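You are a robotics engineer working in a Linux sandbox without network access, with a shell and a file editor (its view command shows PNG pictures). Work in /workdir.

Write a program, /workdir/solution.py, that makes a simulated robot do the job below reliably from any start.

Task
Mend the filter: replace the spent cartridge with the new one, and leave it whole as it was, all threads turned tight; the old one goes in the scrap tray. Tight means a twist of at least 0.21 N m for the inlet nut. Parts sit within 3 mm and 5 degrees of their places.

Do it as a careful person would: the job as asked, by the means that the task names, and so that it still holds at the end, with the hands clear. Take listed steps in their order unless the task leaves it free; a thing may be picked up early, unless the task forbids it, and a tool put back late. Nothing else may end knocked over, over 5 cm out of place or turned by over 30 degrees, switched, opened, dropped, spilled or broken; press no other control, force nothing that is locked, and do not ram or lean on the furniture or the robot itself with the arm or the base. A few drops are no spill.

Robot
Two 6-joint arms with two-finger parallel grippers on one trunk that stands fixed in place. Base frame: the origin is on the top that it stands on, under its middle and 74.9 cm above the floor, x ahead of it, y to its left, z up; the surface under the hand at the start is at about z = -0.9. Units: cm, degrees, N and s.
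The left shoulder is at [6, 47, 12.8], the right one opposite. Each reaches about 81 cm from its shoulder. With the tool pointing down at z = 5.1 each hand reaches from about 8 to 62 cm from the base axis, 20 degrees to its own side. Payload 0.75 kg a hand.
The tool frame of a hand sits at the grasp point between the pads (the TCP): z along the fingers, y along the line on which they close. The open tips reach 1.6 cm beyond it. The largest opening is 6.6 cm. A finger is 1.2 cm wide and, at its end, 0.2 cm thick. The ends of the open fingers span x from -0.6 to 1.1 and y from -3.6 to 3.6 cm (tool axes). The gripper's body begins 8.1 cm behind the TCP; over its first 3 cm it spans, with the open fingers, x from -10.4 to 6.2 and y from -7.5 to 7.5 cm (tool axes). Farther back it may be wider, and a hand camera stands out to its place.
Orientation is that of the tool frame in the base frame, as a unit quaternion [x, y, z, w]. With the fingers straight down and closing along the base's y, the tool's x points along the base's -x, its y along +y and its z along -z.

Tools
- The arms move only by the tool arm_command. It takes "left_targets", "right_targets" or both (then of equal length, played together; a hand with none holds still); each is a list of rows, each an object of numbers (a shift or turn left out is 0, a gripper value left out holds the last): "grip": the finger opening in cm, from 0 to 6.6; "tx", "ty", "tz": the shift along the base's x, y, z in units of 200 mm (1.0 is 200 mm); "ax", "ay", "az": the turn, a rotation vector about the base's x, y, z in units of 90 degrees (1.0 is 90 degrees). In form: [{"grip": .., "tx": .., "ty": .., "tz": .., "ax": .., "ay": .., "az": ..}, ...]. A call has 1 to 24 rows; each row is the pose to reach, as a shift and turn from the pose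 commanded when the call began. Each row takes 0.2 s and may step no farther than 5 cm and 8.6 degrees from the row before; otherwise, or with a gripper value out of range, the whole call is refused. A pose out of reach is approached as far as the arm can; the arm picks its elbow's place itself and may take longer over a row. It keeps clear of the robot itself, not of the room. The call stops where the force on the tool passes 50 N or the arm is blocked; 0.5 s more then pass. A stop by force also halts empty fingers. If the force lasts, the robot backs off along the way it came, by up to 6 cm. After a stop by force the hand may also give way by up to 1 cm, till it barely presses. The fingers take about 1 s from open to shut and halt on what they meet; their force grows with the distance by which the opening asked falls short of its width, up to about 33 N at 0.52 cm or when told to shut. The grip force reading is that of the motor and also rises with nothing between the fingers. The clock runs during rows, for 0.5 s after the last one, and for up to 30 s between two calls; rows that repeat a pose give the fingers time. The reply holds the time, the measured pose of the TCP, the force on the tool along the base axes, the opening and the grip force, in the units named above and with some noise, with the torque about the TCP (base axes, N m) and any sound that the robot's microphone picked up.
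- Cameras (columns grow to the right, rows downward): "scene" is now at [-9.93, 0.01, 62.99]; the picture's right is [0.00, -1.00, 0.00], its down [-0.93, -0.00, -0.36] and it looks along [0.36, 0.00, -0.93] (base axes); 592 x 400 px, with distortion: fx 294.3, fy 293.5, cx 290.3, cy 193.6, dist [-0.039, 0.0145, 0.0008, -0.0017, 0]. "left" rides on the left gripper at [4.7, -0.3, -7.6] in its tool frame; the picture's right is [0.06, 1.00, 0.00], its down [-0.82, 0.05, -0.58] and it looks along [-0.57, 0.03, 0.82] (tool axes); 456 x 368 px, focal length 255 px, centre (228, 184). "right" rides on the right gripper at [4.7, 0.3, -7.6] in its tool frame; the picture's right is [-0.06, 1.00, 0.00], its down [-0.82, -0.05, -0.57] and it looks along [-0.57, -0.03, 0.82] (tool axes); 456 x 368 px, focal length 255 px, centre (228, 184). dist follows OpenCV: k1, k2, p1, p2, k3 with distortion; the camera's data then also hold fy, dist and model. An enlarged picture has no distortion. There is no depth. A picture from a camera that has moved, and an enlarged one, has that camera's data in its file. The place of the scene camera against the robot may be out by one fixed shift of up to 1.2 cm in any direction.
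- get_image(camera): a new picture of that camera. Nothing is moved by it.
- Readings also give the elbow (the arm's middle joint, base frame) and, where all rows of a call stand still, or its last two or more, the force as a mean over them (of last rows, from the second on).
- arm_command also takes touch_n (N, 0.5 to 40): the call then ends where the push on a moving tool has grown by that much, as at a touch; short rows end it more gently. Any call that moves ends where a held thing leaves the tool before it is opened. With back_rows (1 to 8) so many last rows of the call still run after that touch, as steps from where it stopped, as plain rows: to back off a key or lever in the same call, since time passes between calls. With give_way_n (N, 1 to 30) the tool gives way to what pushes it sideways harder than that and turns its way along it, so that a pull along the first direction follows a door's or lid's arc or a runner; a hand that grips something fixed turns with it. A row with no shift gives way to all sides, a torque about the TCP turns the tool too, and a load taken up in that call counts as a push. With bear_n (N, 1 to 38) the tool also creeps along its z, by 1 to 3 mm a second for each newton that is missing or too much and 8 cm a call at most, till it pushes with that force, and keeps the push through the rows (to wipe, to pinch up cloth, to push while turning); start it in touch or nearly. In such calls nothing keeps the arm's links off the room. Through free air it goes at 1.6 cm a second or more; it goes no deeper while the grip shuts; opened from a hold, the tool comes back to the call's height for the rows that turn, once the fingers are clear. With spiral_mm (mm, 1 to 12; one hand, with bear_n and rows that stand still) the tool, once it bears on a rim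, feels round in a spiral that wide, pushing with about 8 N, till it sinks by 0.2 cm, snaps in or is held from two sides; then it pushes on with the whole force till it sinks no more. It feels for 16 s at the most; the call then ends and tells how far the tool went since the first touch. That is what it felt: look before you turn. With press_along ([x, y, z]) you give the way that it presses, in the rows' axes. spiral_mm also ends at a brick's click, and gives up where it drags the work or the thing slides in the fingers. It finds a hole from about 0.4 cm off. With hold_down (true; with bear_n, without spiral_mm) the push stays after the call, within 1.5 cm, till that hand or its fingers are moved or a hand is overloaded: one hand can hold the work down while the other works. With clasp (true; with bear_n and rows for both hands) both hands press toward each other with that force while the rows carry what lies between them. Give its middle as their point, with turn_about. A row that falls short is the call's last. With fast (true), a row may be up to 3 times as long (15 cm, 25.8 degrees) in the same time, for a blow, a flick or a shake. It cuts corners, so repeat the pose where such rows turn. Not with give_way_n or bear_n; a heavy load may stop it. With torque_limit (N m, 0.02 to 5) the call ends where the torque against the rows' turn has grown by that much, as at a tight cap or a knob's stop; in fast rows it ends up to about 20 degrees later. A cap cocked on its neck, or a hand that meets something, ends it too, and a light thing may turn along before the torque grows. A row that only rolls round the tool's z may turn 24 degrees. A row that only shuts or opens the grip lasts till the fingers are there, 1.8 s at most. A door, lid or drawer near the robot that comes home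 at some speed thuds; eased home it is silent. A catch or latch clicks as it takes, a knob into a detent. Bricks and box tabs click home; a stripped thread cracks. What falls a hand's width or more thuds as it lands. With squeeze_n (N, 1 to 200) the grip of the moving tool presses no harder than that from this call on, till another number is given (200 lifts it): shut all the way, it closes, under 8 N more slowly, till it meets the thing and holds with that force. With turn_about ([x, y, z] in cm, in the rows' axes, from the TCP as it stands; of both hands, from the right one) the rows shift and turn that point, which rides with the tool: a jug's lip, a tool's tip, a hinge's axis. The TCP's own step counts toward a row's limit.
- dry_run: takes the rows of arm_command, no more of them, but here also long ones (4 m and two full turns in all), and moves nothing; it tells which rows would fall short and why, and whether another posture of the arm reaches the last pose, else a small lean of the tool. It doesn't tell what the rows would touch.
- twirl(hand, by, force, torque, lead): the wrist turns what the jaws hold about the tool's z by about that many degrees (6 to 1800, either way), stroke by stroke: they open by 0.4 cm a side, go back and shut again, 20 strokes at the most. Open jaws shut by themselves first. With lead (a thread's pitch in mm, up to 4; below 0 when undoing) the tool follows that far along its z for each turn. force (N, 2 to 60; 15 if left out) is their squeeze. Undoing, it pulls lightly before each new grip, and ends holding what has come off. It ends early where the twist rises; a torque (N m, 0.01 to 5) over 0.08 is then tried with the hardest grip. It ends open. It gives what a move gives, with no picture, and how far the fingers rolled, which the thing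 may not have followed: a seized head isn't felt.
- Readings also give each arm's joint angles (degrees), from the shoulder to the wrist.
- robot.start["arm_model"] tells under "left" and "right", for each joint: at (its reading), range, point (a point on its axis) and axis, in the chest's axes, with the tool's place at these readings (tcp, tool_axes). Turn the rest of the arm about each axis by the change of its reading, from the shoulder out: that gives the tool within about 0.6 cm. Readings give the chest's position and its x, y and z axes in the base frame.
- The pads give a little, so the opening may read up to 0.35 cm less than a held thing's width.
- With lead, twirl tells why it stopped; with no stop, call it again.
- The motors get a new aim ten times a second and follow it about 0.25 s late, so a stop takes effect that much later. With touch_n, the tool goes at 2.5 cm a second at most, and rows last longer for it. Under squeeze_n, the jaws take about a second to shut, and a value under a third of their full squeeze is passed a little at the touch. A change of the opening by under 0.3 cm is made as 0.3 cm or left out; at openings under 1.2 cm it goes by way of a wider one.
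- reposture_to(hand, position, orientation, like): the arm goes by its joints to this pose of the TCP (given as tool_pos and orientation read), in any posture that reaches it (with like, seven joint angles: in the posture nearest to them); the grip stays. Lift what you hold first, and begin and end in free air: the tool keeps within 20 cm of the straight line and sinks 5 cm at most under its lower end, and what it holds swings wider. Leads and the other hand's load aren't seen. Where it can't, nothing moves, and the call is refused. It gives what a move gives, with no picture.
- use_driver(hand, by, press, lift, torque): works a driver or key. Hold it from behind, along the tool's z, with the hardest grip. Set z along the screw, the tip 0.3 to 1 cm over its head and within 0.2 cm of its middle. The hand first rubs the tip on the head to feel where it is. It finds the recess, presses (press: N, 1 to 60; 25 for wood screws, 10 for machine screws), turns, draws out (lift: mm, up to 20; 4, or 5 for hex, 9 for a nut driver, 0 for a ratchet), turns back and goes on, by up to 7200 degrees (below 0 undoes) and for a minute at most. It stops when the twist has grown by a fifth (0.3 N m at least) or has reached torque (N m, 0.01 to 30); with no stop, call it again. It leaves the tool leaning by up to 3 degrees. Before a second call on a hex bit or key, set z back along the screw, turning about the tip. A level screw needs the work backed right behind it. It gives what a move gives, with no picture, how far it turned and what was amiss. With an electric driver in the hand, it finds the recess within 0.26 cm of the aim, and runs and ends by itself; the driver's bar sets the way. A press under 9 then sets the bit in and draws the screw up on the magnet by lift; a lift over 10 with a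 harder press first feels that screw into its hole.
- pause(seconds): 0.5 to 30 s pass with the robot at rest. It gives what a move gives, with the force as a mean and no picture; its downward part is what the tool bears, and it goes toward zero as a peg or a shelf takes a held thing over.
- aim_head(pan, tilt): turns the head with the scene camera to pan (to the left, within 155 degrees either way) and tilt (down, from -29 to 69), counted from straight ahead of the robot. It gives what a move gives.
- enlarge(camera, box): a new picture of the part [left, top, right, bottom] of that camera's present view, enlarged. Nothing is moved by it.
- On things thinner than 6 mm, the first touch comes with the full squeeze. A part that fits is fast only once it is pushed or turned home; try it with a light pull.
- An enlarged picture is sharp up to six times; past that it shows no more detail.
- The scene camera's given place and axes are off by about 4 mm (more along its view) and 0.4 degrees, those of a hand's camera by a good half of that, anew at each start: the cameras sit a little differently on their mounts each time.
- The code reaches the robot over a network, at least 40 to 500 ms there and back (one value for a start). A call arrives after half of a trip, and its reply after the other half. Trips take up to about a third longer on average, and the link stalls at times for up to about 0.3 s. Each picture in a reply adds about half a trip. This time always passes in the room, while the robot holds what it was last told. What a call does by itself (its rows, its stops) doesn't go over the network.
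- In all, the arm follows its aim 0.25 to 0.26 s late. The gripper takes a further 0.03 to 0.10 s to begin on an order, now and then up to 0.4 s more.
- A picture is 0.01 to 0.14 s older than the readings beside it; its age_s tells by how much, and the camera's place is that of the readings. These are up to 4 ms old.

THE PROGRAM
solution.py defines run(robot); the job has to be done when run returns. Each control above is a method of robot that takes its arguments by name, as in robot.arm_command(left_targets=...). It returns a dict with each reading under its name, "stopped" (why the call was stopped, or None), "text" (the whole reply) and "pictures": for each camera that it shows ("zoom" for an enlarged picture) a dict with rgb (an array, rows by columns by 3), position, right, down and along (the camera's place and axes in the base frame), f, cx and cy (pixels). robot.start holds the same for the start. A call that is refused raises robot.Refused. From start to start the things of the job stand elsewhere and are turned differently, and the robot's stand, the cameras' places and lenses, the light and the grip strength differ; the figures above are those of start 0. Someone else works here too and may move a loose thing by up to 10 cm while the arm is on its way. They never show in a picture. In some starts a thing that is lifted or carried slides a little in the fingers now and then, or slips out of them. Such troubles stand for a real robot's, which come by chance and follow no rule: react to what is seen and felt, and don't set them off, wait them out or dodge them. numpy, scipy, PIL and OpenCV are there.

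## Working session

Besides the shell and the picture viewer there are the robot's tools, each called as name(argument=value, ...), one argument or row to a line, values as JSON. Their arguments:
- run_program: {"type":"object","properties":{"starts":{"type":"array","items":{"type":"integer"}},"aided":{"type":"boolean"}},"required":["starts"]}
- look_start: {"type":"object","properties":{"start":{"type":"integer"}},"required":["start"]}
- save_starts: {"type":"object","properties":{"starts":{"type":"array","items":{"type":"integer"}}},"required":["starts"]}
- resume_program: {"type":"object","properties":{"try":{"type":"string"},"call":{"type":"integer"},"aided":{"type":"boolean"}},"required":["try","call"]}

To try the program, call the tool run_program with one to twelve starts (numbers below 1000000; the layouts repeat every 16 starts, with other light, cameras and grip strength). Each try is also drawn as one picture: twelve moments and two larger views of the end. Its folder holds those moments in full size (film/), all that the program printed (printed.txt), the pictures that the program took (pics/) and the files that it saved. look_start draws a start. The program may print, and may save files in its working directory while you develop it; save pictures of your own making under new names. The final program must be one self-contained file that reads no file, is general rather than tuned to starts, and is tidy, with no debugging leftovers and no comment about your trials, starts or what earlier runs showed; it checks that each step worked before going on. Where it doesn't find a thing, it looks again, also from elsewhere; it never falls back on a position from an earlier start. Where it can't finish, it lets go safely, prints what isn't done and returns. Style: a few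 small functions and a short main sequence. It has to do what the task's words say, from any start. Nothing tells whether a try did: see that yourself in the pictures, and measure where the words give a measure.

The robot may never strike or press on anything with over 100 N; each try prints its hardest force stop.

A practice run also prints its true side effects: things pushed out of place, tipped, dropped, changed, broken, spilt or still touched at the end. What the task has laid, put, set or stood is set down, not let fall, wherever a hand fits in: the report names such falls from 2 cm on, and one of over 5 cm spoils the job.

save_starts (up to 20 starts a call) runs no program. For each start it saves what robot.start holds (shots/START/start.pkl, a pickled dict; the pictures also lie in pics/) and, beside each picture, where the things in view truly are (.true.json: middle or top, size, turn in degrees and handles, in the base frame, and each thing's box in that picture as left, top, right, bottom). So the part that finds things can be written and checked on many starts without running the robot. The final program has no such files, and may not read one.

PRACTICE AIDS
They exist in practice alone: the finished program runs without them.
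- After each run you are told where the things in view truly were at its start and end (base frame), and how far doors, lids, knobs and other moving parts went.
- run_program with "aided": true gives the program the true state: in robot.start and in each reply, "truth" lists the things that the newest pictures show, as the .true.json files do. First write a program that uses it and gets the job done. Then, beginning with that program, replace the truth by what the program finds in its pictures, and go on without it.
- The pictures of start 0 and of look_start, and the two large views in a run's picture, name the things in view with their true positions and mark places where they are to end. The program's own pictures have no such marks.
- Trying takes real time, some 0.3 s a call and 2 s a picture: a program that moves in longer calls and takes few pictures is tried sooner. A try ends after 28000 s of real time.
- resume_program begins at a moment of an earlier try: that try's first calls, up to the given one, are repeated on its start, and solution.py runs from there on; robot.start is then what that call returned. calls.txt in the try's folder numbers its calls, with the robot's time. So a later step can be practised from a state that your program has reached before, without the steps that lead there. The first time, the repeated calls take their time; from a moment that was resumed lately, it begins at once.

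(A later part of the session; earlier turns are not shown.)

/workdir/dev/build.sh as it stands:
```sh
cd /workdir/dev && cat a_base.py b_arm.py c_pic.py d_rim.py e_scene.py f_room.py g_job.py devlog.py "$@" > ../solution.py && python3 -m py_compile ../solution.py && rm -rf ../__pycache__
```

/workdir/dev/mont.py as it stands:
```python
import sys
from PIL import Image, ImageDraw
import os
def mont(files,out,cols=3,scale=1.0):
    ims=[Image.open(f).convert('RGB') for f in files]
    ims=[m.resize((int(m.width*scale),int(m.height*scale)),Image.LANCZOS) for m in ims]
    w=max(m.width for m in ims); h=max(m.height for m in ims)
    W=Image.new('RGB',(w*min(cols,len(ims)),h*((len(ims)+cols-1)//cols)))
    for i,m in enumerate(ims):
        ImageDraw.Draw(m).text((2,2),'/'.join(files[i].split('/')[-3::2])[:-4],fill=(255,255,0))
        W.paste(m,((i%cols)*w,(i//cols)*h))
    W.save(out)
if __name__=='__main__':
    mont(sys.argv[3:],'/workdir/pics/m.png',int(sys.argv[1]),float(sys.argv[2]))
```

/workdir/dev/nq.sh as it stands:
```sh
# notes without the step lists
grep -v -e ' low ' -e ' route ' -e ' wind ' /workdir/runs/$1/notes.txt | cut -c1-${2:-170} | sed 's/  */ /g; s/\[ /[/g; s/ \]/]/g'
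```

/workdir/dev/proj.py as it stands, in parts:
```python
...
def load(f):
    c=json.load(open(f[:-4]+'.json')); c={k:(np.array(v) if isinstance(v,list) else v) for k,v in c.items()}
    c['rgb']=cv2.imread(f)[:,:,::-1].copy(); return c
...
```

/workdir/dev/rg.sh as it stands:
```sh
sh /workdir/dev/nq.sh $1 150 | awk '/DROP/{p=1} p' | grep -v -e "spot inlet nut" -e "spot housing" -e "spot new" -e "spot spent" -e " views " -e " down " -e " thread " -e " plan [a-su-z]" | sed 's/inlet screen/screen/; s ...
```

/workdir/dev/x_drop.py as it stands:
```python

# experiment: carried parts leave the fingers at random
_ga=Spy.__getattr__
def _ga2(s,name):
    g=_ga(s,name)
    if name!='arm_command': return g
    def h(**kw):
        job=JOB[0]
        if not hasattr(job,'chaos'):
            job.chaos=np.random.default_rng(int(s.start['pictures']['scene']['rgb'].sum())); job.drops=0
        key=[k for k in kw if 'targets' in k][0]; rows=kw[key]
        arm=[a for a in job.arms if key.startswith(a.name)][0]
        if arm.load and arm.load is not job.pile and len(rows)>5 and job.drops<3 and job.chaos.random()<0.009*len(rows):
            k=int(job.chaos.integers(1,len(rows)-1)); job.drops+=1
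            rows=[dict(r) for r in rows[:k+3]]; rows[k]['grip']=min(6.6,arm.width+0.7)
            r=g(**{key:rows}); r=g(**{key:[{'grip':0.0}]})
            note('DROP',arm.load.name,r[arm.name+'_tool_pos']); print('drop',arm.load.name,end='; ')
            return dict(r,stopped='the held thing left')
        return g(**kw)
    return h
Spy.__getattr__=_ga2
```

run_program(
  starts=[420,422,427,428,429,430,431,432],
  aided=true,
)

```text
start 420: the program ran to its end; ended at 1387 s after 794 calls; force stops 0; side effects: none; picture: runs/086_start420/film.png
truly, at the start (base frame, cm): new cartridge middle [8.3, -9.4, 1.8], turned 59.0 degrees; filter housing middle [10.7, 9.0, 8.7], turned -96.0 degrees; inlet nut middle [10.7, 9.0, 14.9], turned -139.0 degrees; scrap top [4.3, -25.5, 0.4], turned -96.0 degrees; leaflet middle [35.3, -0.8, 13.3], turned -84.0 degrees; scrap tray middle [4.3, -25.5, 1.8], turned -96.0 degrees
truly, at the end (base frame, cm): inlet screen middle [10.8, 9.0, 12.2], turned -98.0 degrees; filter housing middle [10.7, 9.0, 8.7], turned -98.0 degrees; inlet nut middle [-2.6, 17.9, 1.2], turned -16.0 degrees; spent cartridge middle [4.4, -25.0, 2.2], turned -144.0 degrees; scrap top [4.4, -25.4, 0.4], turned -96.0 degrees; scrap tray middle [4.4, -25.4, 1.8], turned -96.0 degrees
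high; shift 1 by 1.5; Stopped, as HOUSING DONE. Not done: inlet nut fitted to the filter.

start 422: the program ran to its end; ended at 1413 s after 761 calls; force stops 0; side effects: none; picture: runs/086_start422/film.png
truly, at the start (base frame, cm): new cartridge middle [12.8, -8.5, 1.2], turned -123.0 degrees; filter housing middle [12.6, 12.6, 8.2], turned -100.0 degrees; inlet nut middle [12.6, 12.6, 14.5], turned -37.0 degrees; scrap top [3.7, -21.4, -0.3], turned -100.0 degrees; leaflet middle [39.3, 14.1, 12.4], turned -118.0 degrees
truly, at the end (base frame, cm): inlet screen middle [12.6, 12.6, 11.8], turned -98.0 degrees; filter housing middle [12.5, 12.6, 8.2], turned -100.0 degrees; inlet nut middle [19.2, 28.0, 0.6], turned -162.0 degrees; spent cartridge middle [3.5, -20.9, 1.6], turned -132.0 degrees; scrap top [3.7, -21.4, -0.3], turned -100.0 degrees; leaflet middle [39.3, 14.1, 12.4], turned -118.0 degrees
shift 2 by 1.6; Stopped, as HOUSING DONE. Not done: inlet nut fitted to the filter.

start 427: the program ran to its end; ended at 1306 s after 764 calls; force stops 0; side effects: none; picture: runs/086_start427/film.png
truly, at the start (base frame, cm): new cartridge middle [15.0, -9.3, 1.2], turned 27.0 degrees; filter housing middle [11.9, 10.8, 7.9], turned -85.0 degrees; inlet nut middle [11.9, 10.8, 13.8], turned 128.0 degrees; scrap top [12.2, -24.3, -0.2], turned -85.0 degrees; leaflet middle [35.8, 9.7, 12.8], turned -75.0 degrees; scrap tray middle [12.2, -24.3, 1.1], turned -85.0 degrees
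truly, at the end (base frame, cm): filter housing middle [12.0, 10.8, 7.9], turned -84.0 degrees; inlet nut middle [0.5, 22.0, 0.6], turned -168.0 degrees; spent cartridge middle [11.4, -24.1, 1.6], turned -151.0 degrees; scrap top [12.2, -24.3, -0.2], turned -85.0 degrees; scrap tray middle [12.2, -24.3, 1.1], turned -85.0 degrees; leaflet middle [35.8, 9.7, 12.8], turned -75.0 degrees
high; shift 1 by 2.5; Stopped, as HOUSING DONE. Not done: inlet nut fitted to the filter.

start 428: the program ran to its end; ended at 1407 s after 841 calls; force stops 0; side effects: none; picture: runs/086_start428/film.png
truly, at the start (base frame, cm): new cartridge middle [-4.9, -14.2, 0.9], turned 50.0 degrees; filter housing middle [5.1, 9.0, 7.7], turned -93.0 degrees; inlet nut middle [5.1, 9.0, 13.5], turned -93.0 degrees; scrap top [0.4, -25.8, -0.5], turned -93.0 degrees; leaflet middle [24.5, 9.2, 12.8], turned -102.0 degrees; scrap tray middle [0.4, -25.8, 0.8], turned -93.0 degrees
truly, at the end (base frame, cm): inlet screen middle [5.2, 9.0, 11.2], turned -107.0 degrees; filter housing middle [5.2, 9.0, 7.7], turned -93.0 degrees; inlet nut middle [2.7, 33.2, 0.3], turned 152.0 degrees; spent cartridge middle [0.6, -25.4, 1.3], turned -124.0 degrees; scrap top [0.4, -25.8, -0.5], turned -93.0 degrees; leaflet middle [24.5, 9.2, 12.8], turned -102.0 degrees
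high; shift 1 by 1.2; Stopped, as HOUSING DONE. Not done: inlet nut fitted to the filter.

start 429: the program ran to its end; ended at 1297 s after 731 calls; force stops 0; side effects: none; picture: runs/086_start429/film.png
truly, at the start (base frame, cm): new cartridge middle [21.3, -5.0, 1.2], turned -69.0 degrees; filter housing middle [13.2, 5.4, 7.8], turned -102.0 degrees; inlet nut middle [13.2, 5.4, 13.5], turned -5.0 degrees; scrap top [2.9, -28.1, -0.1], turned -102.0 degrees; leaflet middle [45.1, -2.5, 12.3], turned -102.0 degrees; scrap tray middle [2.9, -28.1, 1.2], turned -102.0 degrees
truly, at the end (base frame, cm): filter housing middle [13.2, 5.4, 7.8], turned -103.0 degrees; inlet nut middle [22.3, 18.4, 0.7], turned -137.0 degrees; spent cartridge middle [2.5, -28.0, 1.6], turned -85.0 degrees; scrap top [2.9, -28.1, -0.1], turned -102.0 degrees; scrap tray middle [2.9, -28.1, 1.2], turned -102.0 degrees
shift 1 by 1.9; Stopped, as HOUSING DONE. Not done: inlet nut fitted to the filter.

start 430: the program ran to its end; ended at 808 s after 552 calls; force stops 0; side effects: none; picture: runs/086_start430/film.png
truly, at the start (base frame, cm): new cartridge middle [18.6, 11.9, 1.0], turned 135.0 degrees; filter housing middle [12.1, -9.1, 7.7], turned 102.0 degrees; inlet nut middle [12.1, -9.1, 13.6], turned 7.0 degrees; scrap top [8.0, 25.8, -0.4], turned 102.0 degrees; scrap tray middle [8.0, 25.8, 1.0], turned 102.0 degrees
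truly, at the end (base frame, cm): filter housing middle [12.2, -9.0, 7.7], turned 101.0 degrees; inlet nut middle [3.6, -23.8, 0.4], turned 170.0 degrees; spent cartridge middle [7.6, 24.5, 1.4], turned 136.0 degrees; scrap top [8.0, 25.8, -0.4], turned 102.0 degrees; scrap tray middle [8.0, 25.8, 1.0], turned 102.0 degrees
shift 1 by 0.9; Stopped, as HOUSING DONE. Not done: inlet nut fitted to the filter.

start 431: the program ran to its end; ended at 1348 s after 752 calls; force stops 0; side effects: none; picture: runs/086_start431/film.png
truly, at the start (base frame, cm): new cartridge middle [24.9, 11.4, 1.3], turned 72.0 degrees; filter housing middle [14.9, 10.0, 8.0], turned -101.0 degrees; inlet nut middle [14.9, 10.0, 13.7], turned -101.0 degrees; scrap top [5.3, -23.8, -0.1], turned -101.0 degrees; leaflet middle [42.1, -2.1, 12.4], turned -114.0 degrees; scrap tray middle [5.3, -23.8, 1.2], turned -101.0 degrees
truly, at the end (base frame, cm): new cartridge middle [14.9, 10.1, 6.2], turned -3.0 degrees; inlet screen middle [14.9, 10.1, 11.4], turned -111.0 degrees; filter housing middle [14.9, 10.1, 8.0], turned -103.0 degrees; inlet nut middle [4.6, 22.1, 0.8], turned 33.0 degrees; spent cartridge middle [4.8, -23.7, 1.7], turned -78.0 degrees; scrap top [5.3, -23.7, -0.1], turned -101.0 degrees; scrap tray middle [5.3, -23.7, 1.2], turned -101.0 degrees
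high; shift 1 by 0.6; Stopped, as HOUSING DONE. Not done: inlet nut fitted to the filter.

start 432: the program ran to its end; ended at 1592 s after 743 calls; force stops 0; side effects: none; picture: runs/086_start432/film.png
truly, at the start (base frame, cm): new cartridge middle [9.6, -3.0, 0.9], turned 155.0 degrees; filter housing middle [9.9, 11.0, 7.5], turned -100.0 degrees; inlet nut middle [9.9, 11.0, 13.3], turned -94.0 degrees; scrap top [1.1, -23.0, -0.5], turned -100.0 degrees
truly, at the end (base frame, cm): inlet screen middle [9.9, 11.1, 10.9], turned -113.0 degrees; filter housing middle [9.9, 11.1, 7.5], turned -100.0 degrees; inlet nut middle [4.7, 26.4, 0.3], turned 13.0 degrees; spent cartridge middle [0.9, -22.5, 1.3], turned -128.0 degrees; scrap top [1.1, -22.9, -0.5], turned -100.0 degrees
shift 1 by 2.1; Stopped, as HOUSING DONE. Not done: inlet nut fitted to the filter.
```

```bash
cd /workdir/dev && cat > t44.py <<'E'
import sys,glob,pickle,numpy as np
for d in sorted(sum((glob.glob(f'/workdir/runs/{b}_start*') for b in sys.argv[1:]),[])):
    s,log=pickle.load(open(d+'/log.pkl','rb')); T={}
    for _,_,q in log:
        for x in q.get('truth',[]):
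            if 'centre' in x: T[x['name']]=x
    o=np.array(T['outlet screen']['centre'])
    print(d[-12:],*[(np.array(T[n]['centre'])-o).round(1).tolist() for n in ('new cartridge','mineral bead cup','sediment pad','inlet screen','filter housing') if n in T])
print(T['mineral bead cup'])
E
python3 t44.py 086; sh build.sh x_split.py
```

```text
086_start420 [-0.1, 0.0, 2.3] [-0.1, 0.0, 5.1] [-0.1, 0.0, 6.7] [0.0, 0.0, 7.7] [-0.1, 0.0, 4.2]
086_start422 [0.0, 0.0, 2.4] [0.0, 0.0, 5.3] [0.0, 0.0, 6.8] [0.0, 0.0, 7.9] [-0.1, 0.0, 4.3]
086_start427 [0.0, 0.0, 2.3] [-0.1, 0.0, 5.0] [0.0, 0.0, 6.5] [-0.1, 0.0, 7.6] [0.0, 0.0, 4.1]
086_start428 [0.0, 0.1, 2.3] [0.0, 0.1, 5.1] [0.0, 0.1, 6.6] [0.0, 0.1, 7.6] [0.0, 0.1, 4.1]
086_start429 [-0.1, 0.0, 2.2] [-0.1, 0.0, 4.9] [-0.1, 0.0, 6.4] [-0.1, 0.0, 7.4] [-0.1, 0.0, 4.0]
086_start430 [0.0, -0.1, 2.2] [0.0, -0.1, 5.0] [-0.1, -0.1, 6.5] [-0.1, -0.1, 7.5] [0.0, 0.0, 4.0]
086_start431 [0.0, 0.0, 2.3] [0.0, 0.0, 5.0] [0.0, 0.0, 6.5] [0.0, 0.0, 7.5] [0.0, 0.0, 4.1]
086_start432 [-0.1, 0.0, 2.2] [-0.1, 0.0, 4.9] [-0.1, 0.0, 6.4] [-0.1, 0.0, 7.4] [-0.1, 0.0, 4.0]
{'name': 'mineral bead cup', 'centre': [9.9, 11.1, 8.4], 'size': [4.2, 4.2, 1.9], 'yaw': -100.0, 'tilt': 0, 'foot_top_z': [7.5, 9.3]}
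```

run_program(
  starts=[402,440,441,442,443,444,445,446,447,448],
  aided=true,
)

```text
start 402: the program ran to its end; ended at 675 s after 422 calls; force stops 0; side effects: none; picture: runs/087_start402/film.png
truly, at the start (base frame, cm): new cartridge middle [9.3, -7.4, 1.3], turned -179.0 degrees; filter housing middle [12.4, 10.3, 8.2], turned -90.0 degrees; inlet nut middle [12.4, 10.3, 14.2], turned -90.0 degrees; scrap top [9.2, -24.6, -0.2], turned -90.0 degrees; leaflet middle [33.6, 14.0, 13.4], turned -75.0 degrees; scrap tray middle [9.2, -24.6, 1.2], turned -90.0 degrees
truly, at the end (base frame, cm): outlet screen middle [12.3, 10.3, 4.0], turned -89.0 degrees; new cartridge middle [12.4, 10.4, 6.3], turned 175.0 degrees; mineral bead cup middle [12.4, 10.4, 9.2], turned -93.0 degrees; sediment pad middle [12.4, 10.4, 10.8], turned -93.0 degrees; inlet screen middle [12.4, 10.4, 11.8], turned -88.0 degrees; filter housing middle [8.1, 26.4, 4.1], turned -94.0 degrees; inlet nut middle [-1.8, 17.9, 0.7], turned -30.0 degrees; spent cartridge middle [8.4, -24.8, 1.7], turned -165.0 degrees; scrap top [9.2, -24.6, -0.2], turned -90.0 degrees; leaflet middle [33.6, 14.0, 13.4], turned -75.0 degrees; scrap tray middle [9.2, -24.6, 1.2], turned -90.0 degrees
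drop pile of rings; Stopped, as RINGS DONE. Not done: housing fitted to the filter; inlet nut fitted to the filter.

start 440: the program ran to its end; ended at 678 s after 434 calls; force stops 0; side effects: none; picture: runs/087_start440/film.png
truly, at the start (base frame, cm): new cartridge middle [17.5, 6.9, 1.8], turned -60.0 degrees; filter housing middle [13.8, -11.4, 8.8], turned 100.0 degrees; inlet nut middle [13.8, -11.4, 14.8], turned 40.0 degrees; scrap top [10.4, 23.6, 0.4], turned 100.0 degrees; scrap tray middle [10.4, 23.6, 1.7], turned 100.0 degrees
truly, at the end (base frame, cm): outlet screen middle [13.8, -11.4, 4.6], turned 101.0 degrees; new cartridge middle [13.8, -11.4, 6.9], turned -57.0 degrees; mineral bead cup middle [13.8, -11.4, 9.7], turned 95.0 degrees; sediment pad middle [13.8, -11.4, 11.3], turned 106.0 degrees; inlet screen middle [13.8, -11.4, 12.4], turned 103.0 degrees; filter housing middle [13.2, -27.8, 4.7], turned 91.0 degrees; inlet nut middle [3.2, -23.5, 1.2], turned -160.0 degrees; spent cartridge middle [10.2, 23.1, 2.2], turned 58.0 degrees; scrap top [10.4, 23.5, 0.4], turned 100.0 degrees; scrap tray middle [10.4, 23.5, 1.7], turned 100.0 degrees
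drop pile of rings; Stopped, as RINGS DONE. Not done: housing fitted to the filter; inlet nut fitted to the filter.

start 441: the program ran to its end; ended at 1179 s after 707 calls; force stops 0; side effects: none; picture: runs/087_start441/film.png
truly, at the start (base frame, cm): new cartridge middle [5.6, -9.0, 0.9], turned -131.0 degrees; filter housing middle [8.6, 4.4, 7.5], turned -93.0 degrees; inlet nut middle [8.6, 4.4, 13.3], turned 14.0 degrees; scrap top [1.7, -23.3, -0.5], turned -102.0 degrees; leaflet middle [24.5, -1.5, 11.6], turned -100.0 degrees; scrap tray middle [1.7, -23.3, 0.7], turned -102.0 degrees
truly, at the end (base frame, cm): outlet screen middle [8.7, 4.4, 3.5], turned -93.0 degrees; new cartridge middle [8.6, 4.4, 5.7], turned 142.0 degrees; mineral bead cup middle [8.6, 4.4, 8.4], turned -94.0 degrees; sediment pad middle [8.6, 4.4, 9.9], turned -75.0 degrees; inlet screen middle [8.6, 4.5, 11.0], turned 14.0 degrees; filter housing middle [-7.6, 13.9, 3.6], turned -89.0 degrees; inlet nut middle [2.3, 19.7, 0.3], turned 128.0 degrees; spent cartridge middle [1.5, -22.4, 1.3], turned -34.0 degrees; scrap top [1.7, -23.2, -0.5], turned -102.0 degrees
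drop pile of rings; Stopped, as RINGS DONE. Not done: housing fitted to the filter; inlet nut fitted to the filter.

start 442: the program ran to its end; ended at 836 s after 559 calls; force stops 0; side effects: none; picture: runs/087_start442/film.png
truly, at the start (base frame, cm): new cartridge middle [11.0, 4.1, 1.1], turned 127.0 degrees; filter housing middle [20.3, 10.6, 7.7], turned -96.0 degrees; inlet nut middle [20.3, 10.6, 13.4], turned 51.0 degrees; scrap top [7.6, -17.1, -0.2], turned 76.0 degrees; leaflet middle [39.9, -4.1, 12.5], turned -98.0 degrees; scrap tray middle [7.6, -17.1, 1.1], turned 76.0 degrees
truly, at the end (base frame, cm): outlet screen middle [20.3, 10.6, 3.7], turned -96.0 degrees; new cartridge middle [20.3, 10.5, 5.9], turned -173.0 degrees; mineral bead cup middle [20.2, 10.5, 8.6], turned -23.0 degrees; sediment pad middle [20.3, 10.5, 10.1], turned -63.0 degrees; inlet screen middle [20.3, 10.6, 11.1], turned -105.0 degrees; filter housing middle [8.3, 21.7, 3.8], turned -111.0 degrees; inlet nut middle [24.3, 25.8, 0.5], turned 94.0 degrees; spent cartridge middle [7.7, -17.2, 1.5], turned -116.0 degrees; scrap top [7.6, -17.1, -0.2], turned 76.0 degrees
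drop pile of rings; Stopped, as RINGS DONE. Not done: housing fitted to the filter; inlet nut fitted to the filter.

start 443: the program ran to its end; ended at 1463 s after 776 calls; force stops 0; side effects: none; picture: runs/087_start443/film.png
truly, at the start (base frame, cm): new cartridge middle [15.0, -9.3, 1.2], turned 27.0 degrees; filter housing middle [11.9, 10.8, 7.9], turned -85.0 degrees; inlet nut middle [11.9, 10.8, 13.8], turned 128.0 degrees; scrap top [12.2, -24.3, -0.2], turned -85.0 degrees; leaflet middle [35.8, 9.7, 12.8], turned -75.0 degrees; scrap tray middle [12.2, -24.3, 1.1], turned -85.0 degrees
truly, at the end (base frame, cm): outlet screen middle [12.0, 10.8, 3.8], turned -85.0 degrees; new cartridge middle [12.0, 10.8, 6.1], turned 27.0 degrees; mineral bead cup middle [12.0, 10.9, 8.8], turned 174.0 degrees; sediment pad middle [11.9, 10.8, 10.3], turned -62.0 degrees; inlet screen middle [11.9, 10.8, 11.4], turned -51.0 degrees; filter housing middle [10.6, 26.1, 3.9], turned -82.0 degrees; inlet nut middle [0.5, 21.9, 0.6], turned -177.0 degrees; spent cartridge middle [11.8, -24.2, 1.6], turned -153.0 degrees; scrap top [12.2, -24.3, -0.2], turned -85.0 degrees; scrap tray middle [12.2, -24.3, 1.1], turned -85.0 degrees; leaflet middle [35.8, 9.7, 12.8], turned -75.0 degrees
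drop pile of rings; Stopped, as RINGS DONE. Not done: housing fitted to the filter; inlet nut fitted to the filter.

start 444: the program ran to its end; ended at 4066 s after 1582 calls; force stops 1, the hardest at 56 N; side effects: none; picture: runs/087_start444/film.png
truly, at the start (base frame, cm): new cartridge middle [-4.9, -14.2, 0.9], turned 50.0 degrees; filter housing middle [5.1, 9.0, 7.7], turned -93.0 degrees; inlet nut middle [5.1, 9.0, 13.5], turned -93.0 degrees; scrap top [0.4, -25.8, -0.5], turned -93.0 degrees; leaflet middle [24.5, 9.2, 12.8], turned -102.0 degrees; scrap tray middle [0.4, -25.8, 0.8], turned -93.0 degrees
truly, at the end (base frame, cm): outlet screen middle [5.2, 8.9, 3.6], turned -92.0 degrees; new cartridge middle [5.2, 8.9, 5.9], turned -1.0 degrees; mineral bead cup middle [5.2, 8.9, 8.6], turned -52.0 degrees; sediment pad middle [5.1, 8.9, 10.2], turned 57.0 degrees; inlet screen middle [5.1, 8.9, 11.2], turned -171.0 degrees; filter housing middle [-5.8, 20.4, 3.7], turned -112.0 degrees; inlet nut middle [3.9, 32.2, 0.3], turned 152.0 degrees; spent cartridge middle [0.7, -25.4, 1.3], turned -124.0 degrees; scrap top [0.4, -25.8, -0.5], turned -93.0 degrees; leaflet middle [24.5, 9.2, 12.8], turned -102.0 degrees
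drop pile of rings; Stopped, as RINGS DONE. Not done: housing fitted to the filter; inlet nut fitted to the filter.

start 445: the program ran to its end; ended at 544 s after 299 calls; force stops 0; side effects: sf screen on the floor; picture: runs/087_start445/film.png
truly, at the start (base frame, cm): new cartridge middle [21.3, -5.0, 1.2], turned -69.0 degrees; filter housing middle [13.2, 5.4, 7.8], turned -102.0 degrees; inlet nut middle [13.2, 5.4, 13.5], turned -5.0 degrees; scrap top [2.9, -28.1, -0.1], turned -102.0 degrees; leaflet middle [45.1, -2.5, 12.3], turned -102.0 degrees; scrap tray middle [2.9, -28.1, 1.2], turned -102.0 degrees
truly, at the end (base frame, cm): outlet screen middle [13.3, 5.4, 3.8], turned -102.0 degrees; new cartridge middle [21.3, -5.0, 1.2], turned -69.0 degrees; mineral bead cup middle [1.5, 15.9, 0.4], turned -20.0 degrees; sediment pad middle [-4.4, 14.0, 0.0], turned -131.0 degrees; filter housing middle [22.3, 18.2, 3.9], turned -83.0 degrees; inlet nut middle [6.2, 20.0, 0.7], turned 135.0 degrees; spent cartridge middle [13.3, 5.4, 6.0], turned -102.0 degrees; scrap top [2.9, -28.1, -0.1], turned -102.0 degrees; scrap tray middle [2.9, -28.1, 1.2], turned -102.0 degrees
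drop pile of rings; Stopped, as the inlet screen is nowhere to be seen. Not done: pile of rings set aside; spent cartridge put in the scrap tray; new cartridge fitted to the filter; pile of rings fitted to the filter; housing fitted to the filter; inlet nut fitted to the filter.

start 446: the program ran to its end; ended at 656 s after 405 calls; force stops 0; side effects: none; picture: runs/087_start446/film.png
truly, at the start (base frame, cm): new cartridge middle [18.6, 11.9, 1.0], turned 135.0 degrees; filter housing middle [12.1, -9.1, 7.7], turned 102.0 degrees; inlet nut middle [12.1, -9.1, 13.6], turned 7.0 degrees; scrap top [8.0, 25.8, -0.4], turned 102.0 degrees; scrap tray middle [8.0, 25.8, 1.0], turned 102.0 degrees
truly, at the end (base frame, cm): outlet screen middle [12.1, -9.1, 3.7], turned 102.0 degrees; new cartridge middle [12.1, -9.2, 5.9], turned 138.0 degrees; mineral bead cup middle [12.1, -9.1, 8.7], turned 95.0 degrees; sediment pad middle [12.1, -9.1, 10.2], turned 89.0 degrees; inlet screen middle [12.1, -9.1, 11.2], turned 91.0 degrees; filter housing middle [13.5, -29.5, 3.8], turned 90.0 degrees; inlet nut middle [5.3, -23.6, 0.4], turned 164.0 degrees; spent cartridge middle [7.6, 24.8, 1.4], turned 55.0 degrees; scrap top [8.0, 25.8, -0.4], turned 102.0 degrees; scrap tray middle [8.0, 25.8, 1.0], turned 102.0 degrees
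drop pile of rings; Stopped, as RINGS DONE. Not done: housing fitted to the filter; inlet nut fitted to the filter.

start 447: the program ran to its end; ended at 1203 s after 665 calls; force stops 0; side effects: none; picture: runs/087_start447/film.png
truly, at the start (base frame, cm): new cartridge middle [24.9, 11.4, 1.3], turned 72.0 degrees; filter housing middle [14.9, 10.0, 8.0], turned -101.0 degrees; inlet nut middle [14.9, 10.0, 13.7], turned -101.0 degrees; scrap top [5.3, -23.8, -0.1], turned -101.0 degrees; leaflet middle [42.1, -2.1, 12.4], turned -114.0 degrees; scrap tray middle [5.3, -23.8, 1.2], turned -101.0 degrees
truly, at the end (base frame, cm): outlet screen middle [15.0, 10.0, 3.9], turned -102.0 degrees; new cartridge middle [14.9, 10.0, 6.2], turned 32.0 degrees; mineral bead cup middle [14.9, 10.0, 8.9], turned -26.0 degrees; sediment pad middle [14.9, 10.0, 10.4], turned -27.0 degrees; inlet screen middle [14.9, 10.0, 11.4], turned -129.0 degrees; filter housing middle [22.6, 24.4, 4.0], turned -79.0 degrees; inlet nut middle [2.6, 20.1, 0.8], turned 36.0 degrees; spent cartridge middle [4.7, -23.7, 1.7], turned -105.0 degrees; scrap top [5.3, -23.6, -0.1], turned -101.0 degrees; scrap tray middle [5.3, -23.6, 1.2], turned -101.0 degrees
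drop pile of rings; Stopped, as RINGS DONE. Not done: housing fitted to the filter; inlet nut fitted to the filter.

start 448: the program ran to its end; ended at 1246 s after 447 calls; force stops 0; side effects: none; picture: runs/087_start448/film.png
truly, at the start (base frame, cm): new cartridge middle [9.6, -3.0, 0.9], turned 155.0 degrees; filter housing middle [9.9, 11.0, 7.5], turned -100.0 degrees; inlet nut middle [9.9, 11.0, 13.3], turned -94.0 degrees; scrap top [1.1, -23.0, -0.5], turned -100.0 degrees
truly, at the end (base frame, cm): outlet screen middle [9.9, 11.0, 3.5], turned -100.0 degrees; new cartridge middle [9.6, -3.0, 0.9], turned 155.0 degrees; mineral bead cup middle [16.3, 24.5, 0.1], turned -104.0 degrees; sediment pad middle [12.5, 27.6, -0.3], turned -72.0 degrees; inlet screen middle [14.7, 36.8, -0.4], turned 43.0 degrees; filter housing middle [-5.2, 16.1, 3.6], turned -126.0 degrees; inlet nut middle [4.7, 26.2, 0.3], turned 100.0 degrees; spent cartridge middle [9.9, 11.0, 5.7], turned -100.0 degrees; scrap top [1.1, -23.0, -0.5], turned -100.0 degrees
drop pile of rings; Stopped, as the inlet screen is nowhere to be seen. Not done: pile of rings set aside; spent cartridge put in the scrap tray; new cartridge fitted to the filter; pile of rings fitted to the filter; housing fitted to the filter; inlet nut fitted to the filter.
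```

```bash
cd /workdir && cp dev/final_v4.py solution.py && echo 448 && sh dev/rg.sh 087_start448 | cut -c1-120 | awk '!/spot|fallen/ || $NF>0.25' | head -40; echo 444; sh dev/rg.sh 087_start444 | cut -c1-150 | grep -e DROP -e MISSED -e STOPPED -e "plan turn" -e LOCATED -e stood | head -50
```

```text
448
[175] DROP pile [14.57, 27.18, 7.25] 0.00
[175] MISSED a part has left the left hand
[198] spot pad 11 [11.96 27.78 -0.71] 1.05
[198] LOCATED pad [11.6 27.31 0.33]
[200] spot cup 11 [15.81 24.58 0.26] 1.18
[200] LOCATED cup [15.44 24.23 1.14]
[261] MISSED the left hand did not get there (out of reach)
[274] spot pad 1.20 [11.96 27.75 -0.65] 1.18
[275] spot cup 1.20 [15.8 24.56 0.29] 1.54
[324] MISSED the left hand did not get there (out of reach)
[337] spot pad 1.20 [11.96 27.75 -0.65] 1.18
[338] spot cup 1.20 [15.8 24.56 0.29] 1.54
[447] cpu 395.30
444
[275] DROP pile [10.74, 22.49, 2.46] 4.09
[275] MISSED a part has left the left hand
[309] MISSED the pile is not where it was
[332] LOCATED pad [9.41 17.33 0.41]
[370] plan turn screen 46.30 20 left [9.78 22.21 2.04 -31.26 0. 0.] [-12. 30. 2.64 -60. 0. 0.] 0.92
[373] STOPPED stopped in row 5 (left hand): the force on the tool passed its limit at 56 N (the readings are from after the stop); the commanded pose 
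[373] MISSED the left hand did not get there (stopped in row 5 (left hand): the force on the tool passed its limit at 56 N (the readings are from afte
[380] LOCATED inlet nut [3.77 31.84 1.77]
[414] plan turn screen 55.97 6 left [9.75 22.1 2.49 -21.9 0. 0.] [-12. 30. 2.64 -60. 0. 0.] 0.92
[425] stood [-0.02 0.04 0.41 -0.18 0.11 0.01]
[429] MISSED the screen is not where it was
[444] LOCATED cup [7.1 22.73 1.23]
[524] plan turn screen 50.91 20 left [-11.26 29.95 2.62 -60.84 0. 0.] [-12. 30. 2.64 -60. 0. 0.] 0.92
[538] stood [-0.05 -0.02 -0.1 0.19 0.25 -0.27]
[542] MISSED the screen is not where it was
[629] plan turn screen 47.23 23 left [-11.93 30.02 2.66 -59.63 0. 0.] [-12. 30. 2.64 -60. 0. 0.] 0.92
[642] stood [0.04 -0.03 -0.05 -0.11 -0.07 -0.1]
[646] MISSED the screen is not where it was
[726] MISSED the left hand did not get there (out of reach)
[813] MISSED the left hand did not get there (out of reach)
[895] plan turn screen 81.27 7 left [-9.38 29.05 2.45 113.44 25. 0.] [-14. 32. 2.53 -60. 25. 0.] 0.92
[909] stood [-0.03 -0.09 -0.14 -0.04 0.03 -0.33]
[913] MISSED the screen is not where it was
[963] MISSED the left hand did not get there (out of reach)
[1018] MISSED the left hand did not get there (out of reach)
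[1076] plan turn screen 61.09 27 left [-17.21 32.26 2.42 35.68 -40. 0.] [-16. -18. 0.68 30. 50. 0.] 4.31
[1088] stood [0.09 -0.1 0.66 -0.03 0.26 0.07]
[1503] plan turn screen 35.73 10 right [-15.37 -19.47 0.97 -30. 25. 0.] [-16. 12. 1. -30. 25. 0.] 4.31
[1521] stood [0.06 -0.03 0.36 0.03 0.09 -0.12]
[1525] MISSED the screen was hemmed in
```

```bash
cd /workdir && sh dev/rg.sh 087_start448 | grep fallen | cut -c1-50 | awk '{print $3,$4,$5,$6}' | uniq -c; ls runs/087_start448/pics/*_scene.png | tail -22 | xargs -n1 basename | tr '\n' ' '
```

```text
     12 screen [13.21 24.8 1.34]
     10 screen [13.1 34.19 1.34]
     12 screen [13.2 24.81 1.34]
      5 screen [13.03 34.15 1.34]
     12 screen [13.21 24.82 1.34]
     12 screen [13.04 34.17 1.34]
000_scene.png 007_scene.png 010_scene.png 053_scene.png 055_scene.png 165_scene.png 191_scene.png 213_scene.png 221_scene.png 223_scene.png 235_scene.png 240_scene.png 309_scene.png 319_scene.png 324_scene.png 376_scene.png 386_scene.png 391_scene.png 462_scene.png 467_scene.png 472_scene.png 
```

```bash
cd /workdir && sh dev/rg.sh 087_start448 | grep "screen" | sed -n '1,4p;15,26p' | cut -c1-120; ls runs/087_start448/pics/2[0-9][0-9]_*.png runs/087_start448/pics/30[0-9]_*.png | xargs -n1 basename | tr '\n' ' '; python3 dev/mont.py 3 1 runs/087_start448/pics/240_scene.png $(ls runs/087_start448/pics/2[7-9][0-9]_zoom.png | sed -n '2,6p')
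```

```text
[194] spot screen 1.20 [13.87 27.33 3.14] 0.00
[195] spot screen 11 [14.79 38.02 -2.7] 0.22
[196] spot screen 4 [9.25 10.79 11.47] -0.00
[203] spot screen 1.20 [13.87 27.33 3.14] -0.00
[226] fallen screen [13.21 24.8 1.34] [13.21 24.8 1.63] [0. 0. 1.] 0.00
[228] fallen screen [13.21 24.8 1.34] [13.21 24.8 1.63] [0. 0. 1.] 0.00
[231] fallen screen [13.21 24.8 1.34] [13.21 24.8 1.63] [0. 0. 1.] 0.00
[234] fallen screen [13.21 24.8 1.34] [13.21 24.8 1.63] [0. 0. 1.] 0.00
[236] fallen screen [13.1 34.19 1.34] [14.02 34.62 0.66] [0.05 -1. 0.08] 0.10
[239] fallen screen [13.1 34.19 1.34] [14.46 36.67 -0.58] [-0.05 -0.01 1.] 0.25
[242] fallen screen [13.1 34.19 1.34] [14.16 36.51 -0.14] [0. -0. 1.] 0.24
[244] fallen screen [13.1 34.19 1.34] [14.16 36.54 -0.05] [-0. 0.01 1.] 0.23
[246] fallen screen [13.1 34.19 1.34] [15.31 36.89 2.49] [-0.04 0.97 -0.22] 0.04
[249] fallen screen [13.1 34.19 1.34] [14.13 36.47 -0.11] [0.01 0.02 1.] 0.22
[252] fallen screen [13.1 34.19 1.34] [16.05 37.18 1.63] [-0.06 -0.12 0.99] 0.12
[255] fallen screen [13.1 34.19 1.34] [14.59 36.62 -0.51] [-0.04 -0.02 1.] 0.24
204_zoom.png 213_scene.png 214_zoom.png 215_zoom.png 216_zoom.png 217_zoom.png 218_zoom.png 219_zoom.png 221_scene.png 223_scene.png 224_zoom.png 225_zoom.png 226_zoom.png 227_zoom.png 228_zoom.png 229_zoom.png 230_zoom.png 231_zoom.png 232_zoom.png 233_zoom.png 235_scene.png 236_zoom.png 237_zoom.png 238_zoom.png 240_scene.png 242_zoom.png 244_zoom.png 247_zoom.png 250_zoom.png 253_zoom.png 255_zoom.png 257_zoom.png 260_zoom.png 262_zoom.png 264_zoom.png 268_zoom.png 271_zoom.png 274_zoom.png 277_zoom.png 281_zoom.png 283_zoom.png 285_zoom.png 289_zoom.png 292_zoom.png 296_zoom.png 298_zoom.png 301_zoom.png 309_scene.png 
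```

View /workdir/pics/m.png

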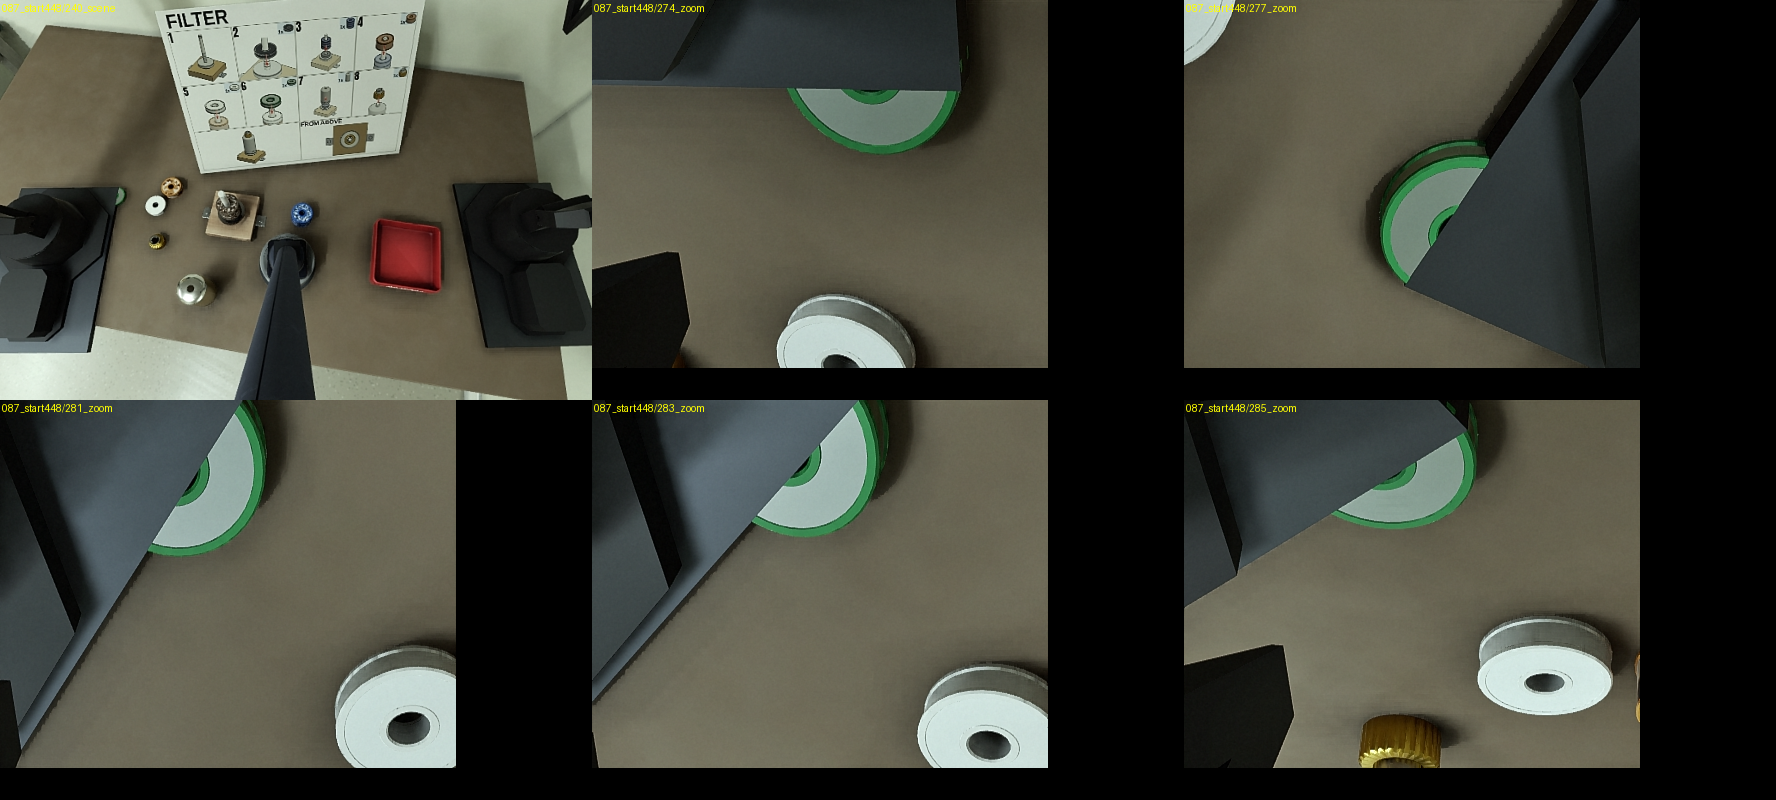

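```bash
cd /workdir && sh dev/build.sh x_drop.py
```

```text
(no output)
```

run_program(
  starts=[450,451,452,453,454,455,456,457],
  aided=true,
)

```text
start 450: the program ran to its end; ended at 1352 s after 691 calls; force stops 0; side effects: none; picture: runs/088_start450/film.png
truly, at the start (base frame, cm): new cartridge middle [9.3, -7.4, 1.3], turned -179.0 degrees; filter housing middle [12.4, 10.3, 8.2], turned -90.0 degrees; inlet nut middle [12.4, 10.3, 14.2], turned -90.0 degrees; scrap top [9.2, -24.6, -0.2], turned -90.0 degrees; leaflet middle [33.6, 14.0, 13.4], turned -75.0 degrees; scrap tray middle [9.2, -24.6, 1.2], turned -90.0 degrees
truly, at the end (base frame, cm): filter housing middle [12.3, 10.4, 8.2], turned -50.0 degrees; inlet nut middle [12.4, 10.3, 14.2], turned 74.0 degrees; spent cartridge middle [8.8, -24.3, 1.7], turned -151.0 degrees; scrap top [9.3, -24.4, -0.2], turned -90.0 degrees; leaflet middle [33.6, 14.0, 13.4], turned -75.0 degrees; scrap tray middle [9.3, -24.4, 1.2], turned -90.0 degrees
drop inlet nut; The filter is mended.

start 451: the program ran to its end; ended at 1364 s after 758 calls; force stops 0; side effects: none; picture: runs/088_start451/film.png
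truly, at the start (base frame, cm): new cartridge middle [16.7, -8.2, 1.0], turned 142.0 degrees; filter housing middle [14.4, 8.7, 7.7], turned -99.0 degrees; inlet nut middle [14.4, 8.7, 13.5], turned 56.0 degrees; scrap top [5.8, -25.3, -0.5], turned -99.0 degrees; leaflet middle [44.2, 17.1, 11.6], turned -104.0 degrees; scrap tray middle [5.8, -25.3, 0.8], turned -99.0 degrees
truly, at the end (base frame, cm): filter housing middle [14.4, 8.7, 7.7], turned -73.0 degrees; inlet nut middle [14.4, 8.7, 13.4], turned 48.0 degrees; spent cartridge middle [5.7, -25.3, 1.3], turned -137.0 degrees; scrap top [5.8, -25.3, -0.5], turned -99.0 degrees; leaflet middle [44.2, 17.1, 11.6], turned -104.0 degrees; scrap tray middle [5.8, -25.3, 0.8], turned -99.0 degrees
drop inlet nut; drop inlet nut; drop inlet nut; The filter is mended.

start 452: the program ran to its end; ended at 1644 s after 979 calls; force stops 0; side effects: none; picture: runs/088_start452/film.png
truly, at the start (base frame, cm): new cartridge middle [8.3, -9.4, 1.8], turned 59.0 degrees; filter housing middle [10.7, 9.0, 8.7], turned -96.0 degrees; inlet nut middle [10.7, 9.0, 14.9], turned -139.0 degrees; scrap top [4.3, -25.5, 0.4], turned -96.0 degrees; leaflet middle [35.3, -0.8, 13.3], turned -84.0 degrees; scrap tray middle [4.3, -25.5, 1.8], turned -96.0 degrees
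truly, at the end (base frame, cm): filter housing middle [10.7, 9.1, 8.7], turned 11.0 degrees; inlet nut middle [10.7, 9.0, 14.6], turned 108.0 degrees; spent cartridge middle [4.1, -24.7, 2.2], turned -130.0 degrees; scrap top [4.3, -25.5, 0.4], turned -96.0 degrees; scrap tray middle [4.3, -25.5, 1.8], turned -96.0 degrees
drop housing; drop inlet screen; The filter is mended.

start 453: the program ran to its end; ended at 556 s after 268 calls; force stops 0; side effects: none; picture: runs/088_start453/film.png
truly, at the start (base frame, cm): new cartridge middle [27.8, 7.3, 0.9], turned -83.0 degrees; filter housing middle [19.8, 11.9, 7.6], turned -93.0 degrees; inlet nut middle [19.8, 11.9, 13.7], turned 64.0 degrees; scrap top [15.2, -22.9, -0.6], turned -93.0 degrees; leaflet middle [43.9, -2.3, 11.5], turned -89.0 degrees; scrap tray middle [15.2, -22.9, 0.7], turned -93.0 degrees
truly, at the end (base frame, cm): new cartridge middle [27.8, 7.3, 0.9], turned -83.0 degrees; filter housing middle [19.8, 11.9, 7.6], turned -93.0 degrees; inlet nut middle [15.6, 37.8, 0.6], turned -137.0 degrees; scrap top [15.2, -22.9, -0.6], turned -93.0 degrees; scrap tray middle [15.2, -22.9, 0.7], turned -93.0 degrees
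drop inlet nut; drop inlet nut; Stopped, as the inlet nut is nowhere to be seen. Not done: inlet nut set aside; housing set aside; pile of rings set aside; spent cartridge put in the scrap tray; new cartridge fitted to the filter; pile of rings fitted to the filter; housing fitted to the filter; inlet nut fitted to the filter.

start 454: the program ran to its end; ended at 1306 s after 798 calls; force stops 0; side effects: none; picture: runs/088_start454/film.png
truly, at the start (base frame, cm): new cartridge middle [12.8, -8.5, 1.2], turned -123.0 degrees; filter housing middle [12.6, 12.6, 8.2], turned -100.0 degrees; inlet nut middle [12.6, 12.6, 14.5], turned -37.0 degrees; scrap top [3.7, -21.4, -0.3], turned -100.0 degrees; leaflet middle [39.3, 14.1, 12.4], turned -118.0 degrees
truly, at the end (base frame, cm): filter housing middle [12.6, 12.7, 8.2], turned -79.0 degrees; inlet nut middle [12.6, 12.6, 14.2], turned -21.0 degrees; spent cartridge middle [3.8, -21.3, 1.6], turned -137.0 degrees; scrap top [3.7, -21.4, -0.3], turned -100.0 degrees; leaflet middle [39.3, 14.1, 12.4], turned -118.0 degrees; scrap tray middle [3.7, -21.4, 1.0], turned -100.0 degrees
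drop housing; drop inlet nut; drop inlet nut; The filter is mended.

start 455: the program ran to its end; ended at 1621 s after 802 calls; force stops 1, the hardest at 51 N; side effects: none; picture: runs/088_start455/film.png
truly, at the start (base frame, cm): new cartridge middle [23.7, 7.1, 1.7], turned -136.0 degrees; filter housing middle [13.4, 8.3, 8.6], turned -78.0 degrees; inlet nut middle [13.4, 8.3, 14.6], turned 46.0 degrees; scrap top [22.2, -12.8, 0.3], turned -163.0 degrees; leaflet middle [45.1, 18.4, 13.7], turned -73.0 degrees; scrap tray middle [22.2, -12.8, 1.5], turned -163.0 degrees
truly, at the end (base frame, cm): new cartridge middle [13.3, 8.4, 6.8], turned 167.0 degrees; filter housing middle [13.4, 8.4, 8.6], turned -151.0 degrees; inlet nut middle [13.4, 8.3, 14.5], turned -156.0 degrees; spent cartridge middle [22.1, -12.2, 2.1], turned -97.0 degrees; scrap top [22.2, -12.7, 0.3], turned -163.0 degrees; leaflet middle [45.1, 18.4, 13.7], turned -73.0 degrees; scrap tray middle [22.2, -12.7, 1.5], turned -163.0 degrees
drop inlet nut; drop housing; drop housing; The filter is mended.

start 456: the program ran to its end; ended at 1085 s after 646 calls; force stops 0; side effects: none; picture: runs/088_start456/film.png
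truly, at the start (base frame, cm): new cartridge middle [17.5, 6.9, 1.8], turned -60.0 degrees; filter housing middle [13.8, -11.4, 8.8], turned 100.0 degrees; inlet nut middle [13.8, -11.4, 14.8], turned 40.0 degrees; scrap top [10.4, 23.6, 0.4], turned 100.0 degrees
truly, at the end (base frame, cm): filter housing middle [13.7, -11.4, 8.8], turned 101.0 degrees; inlet nut middle [13.8, -11.4, 14.7], turned -160.0 degrees; spent cartridge middle [10.5, 22.8, 2.2], turned 60.0 degrees; scrap top [10.4, 23.6, 0.4], turned 100.0 degrees; scrap tray middle [10.4, 23.6, 1.7], turned 100.0 degrees
drop inlet nut; drop inlet nut; The filter is mended.

start 457: the program ran to its end; ended at 461 s after 262 calls; force stops 0; side effects: none; picture: runs/088_start457/film.png
truly, at the start (base frame, cm): new cartridge middle [5.6, -9.0, 0.9], turned -131.0 degrees; filter housing middle [8.6, 4.4, 7.5], turned -93.0 degrees; inlet nut middle [8.6, 4.4, 13.3], turned 14.0 degrees; scrap top [1.7, -23.3, -0.5], turned -102.0 degrees; leaflet middle [24.5, -1.5, 11.6], turned -100.0 degrees; scrap tray middle [1.7, -23.3, 0.7], turned -102.0 degrees
truly, at the end (base frame, cm): new cartridge middle [5.6, -9.0, 0.9], turned -131.0 degrees; mineral bead cup middle [8.7, 4.4, 8.5], turned -94.0 degrees; sediment pad middle [8.6, 4.4, 10.0], turned -97.0 degrees; inlet screen middle [8.6, 4.4, 11.0], turned -97.0 degrees; filter housing middle [8.5, 31.9, 1.7], turned -99.0 degrees; inlet nut middle [16.9, 12.6, 1.0], turned 120.0 degrees; spent cartridge middle [8.7, 4.5, 5.8], turned -93.0 degrees; scrap top [1.7, -23.3, -0.5], turned -102.0 degrees
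drop inlet nut; drop housing; drop housing; Stopped, as no hand can get at the housing. Not done: housing set aside; pile of rings set aside; spent cartridge put in the scrap tray; new cartridge fitted to the filter; pile of rings fitted to the filter; housing fitted to the filter; inlet nut fitted to the filter.
```

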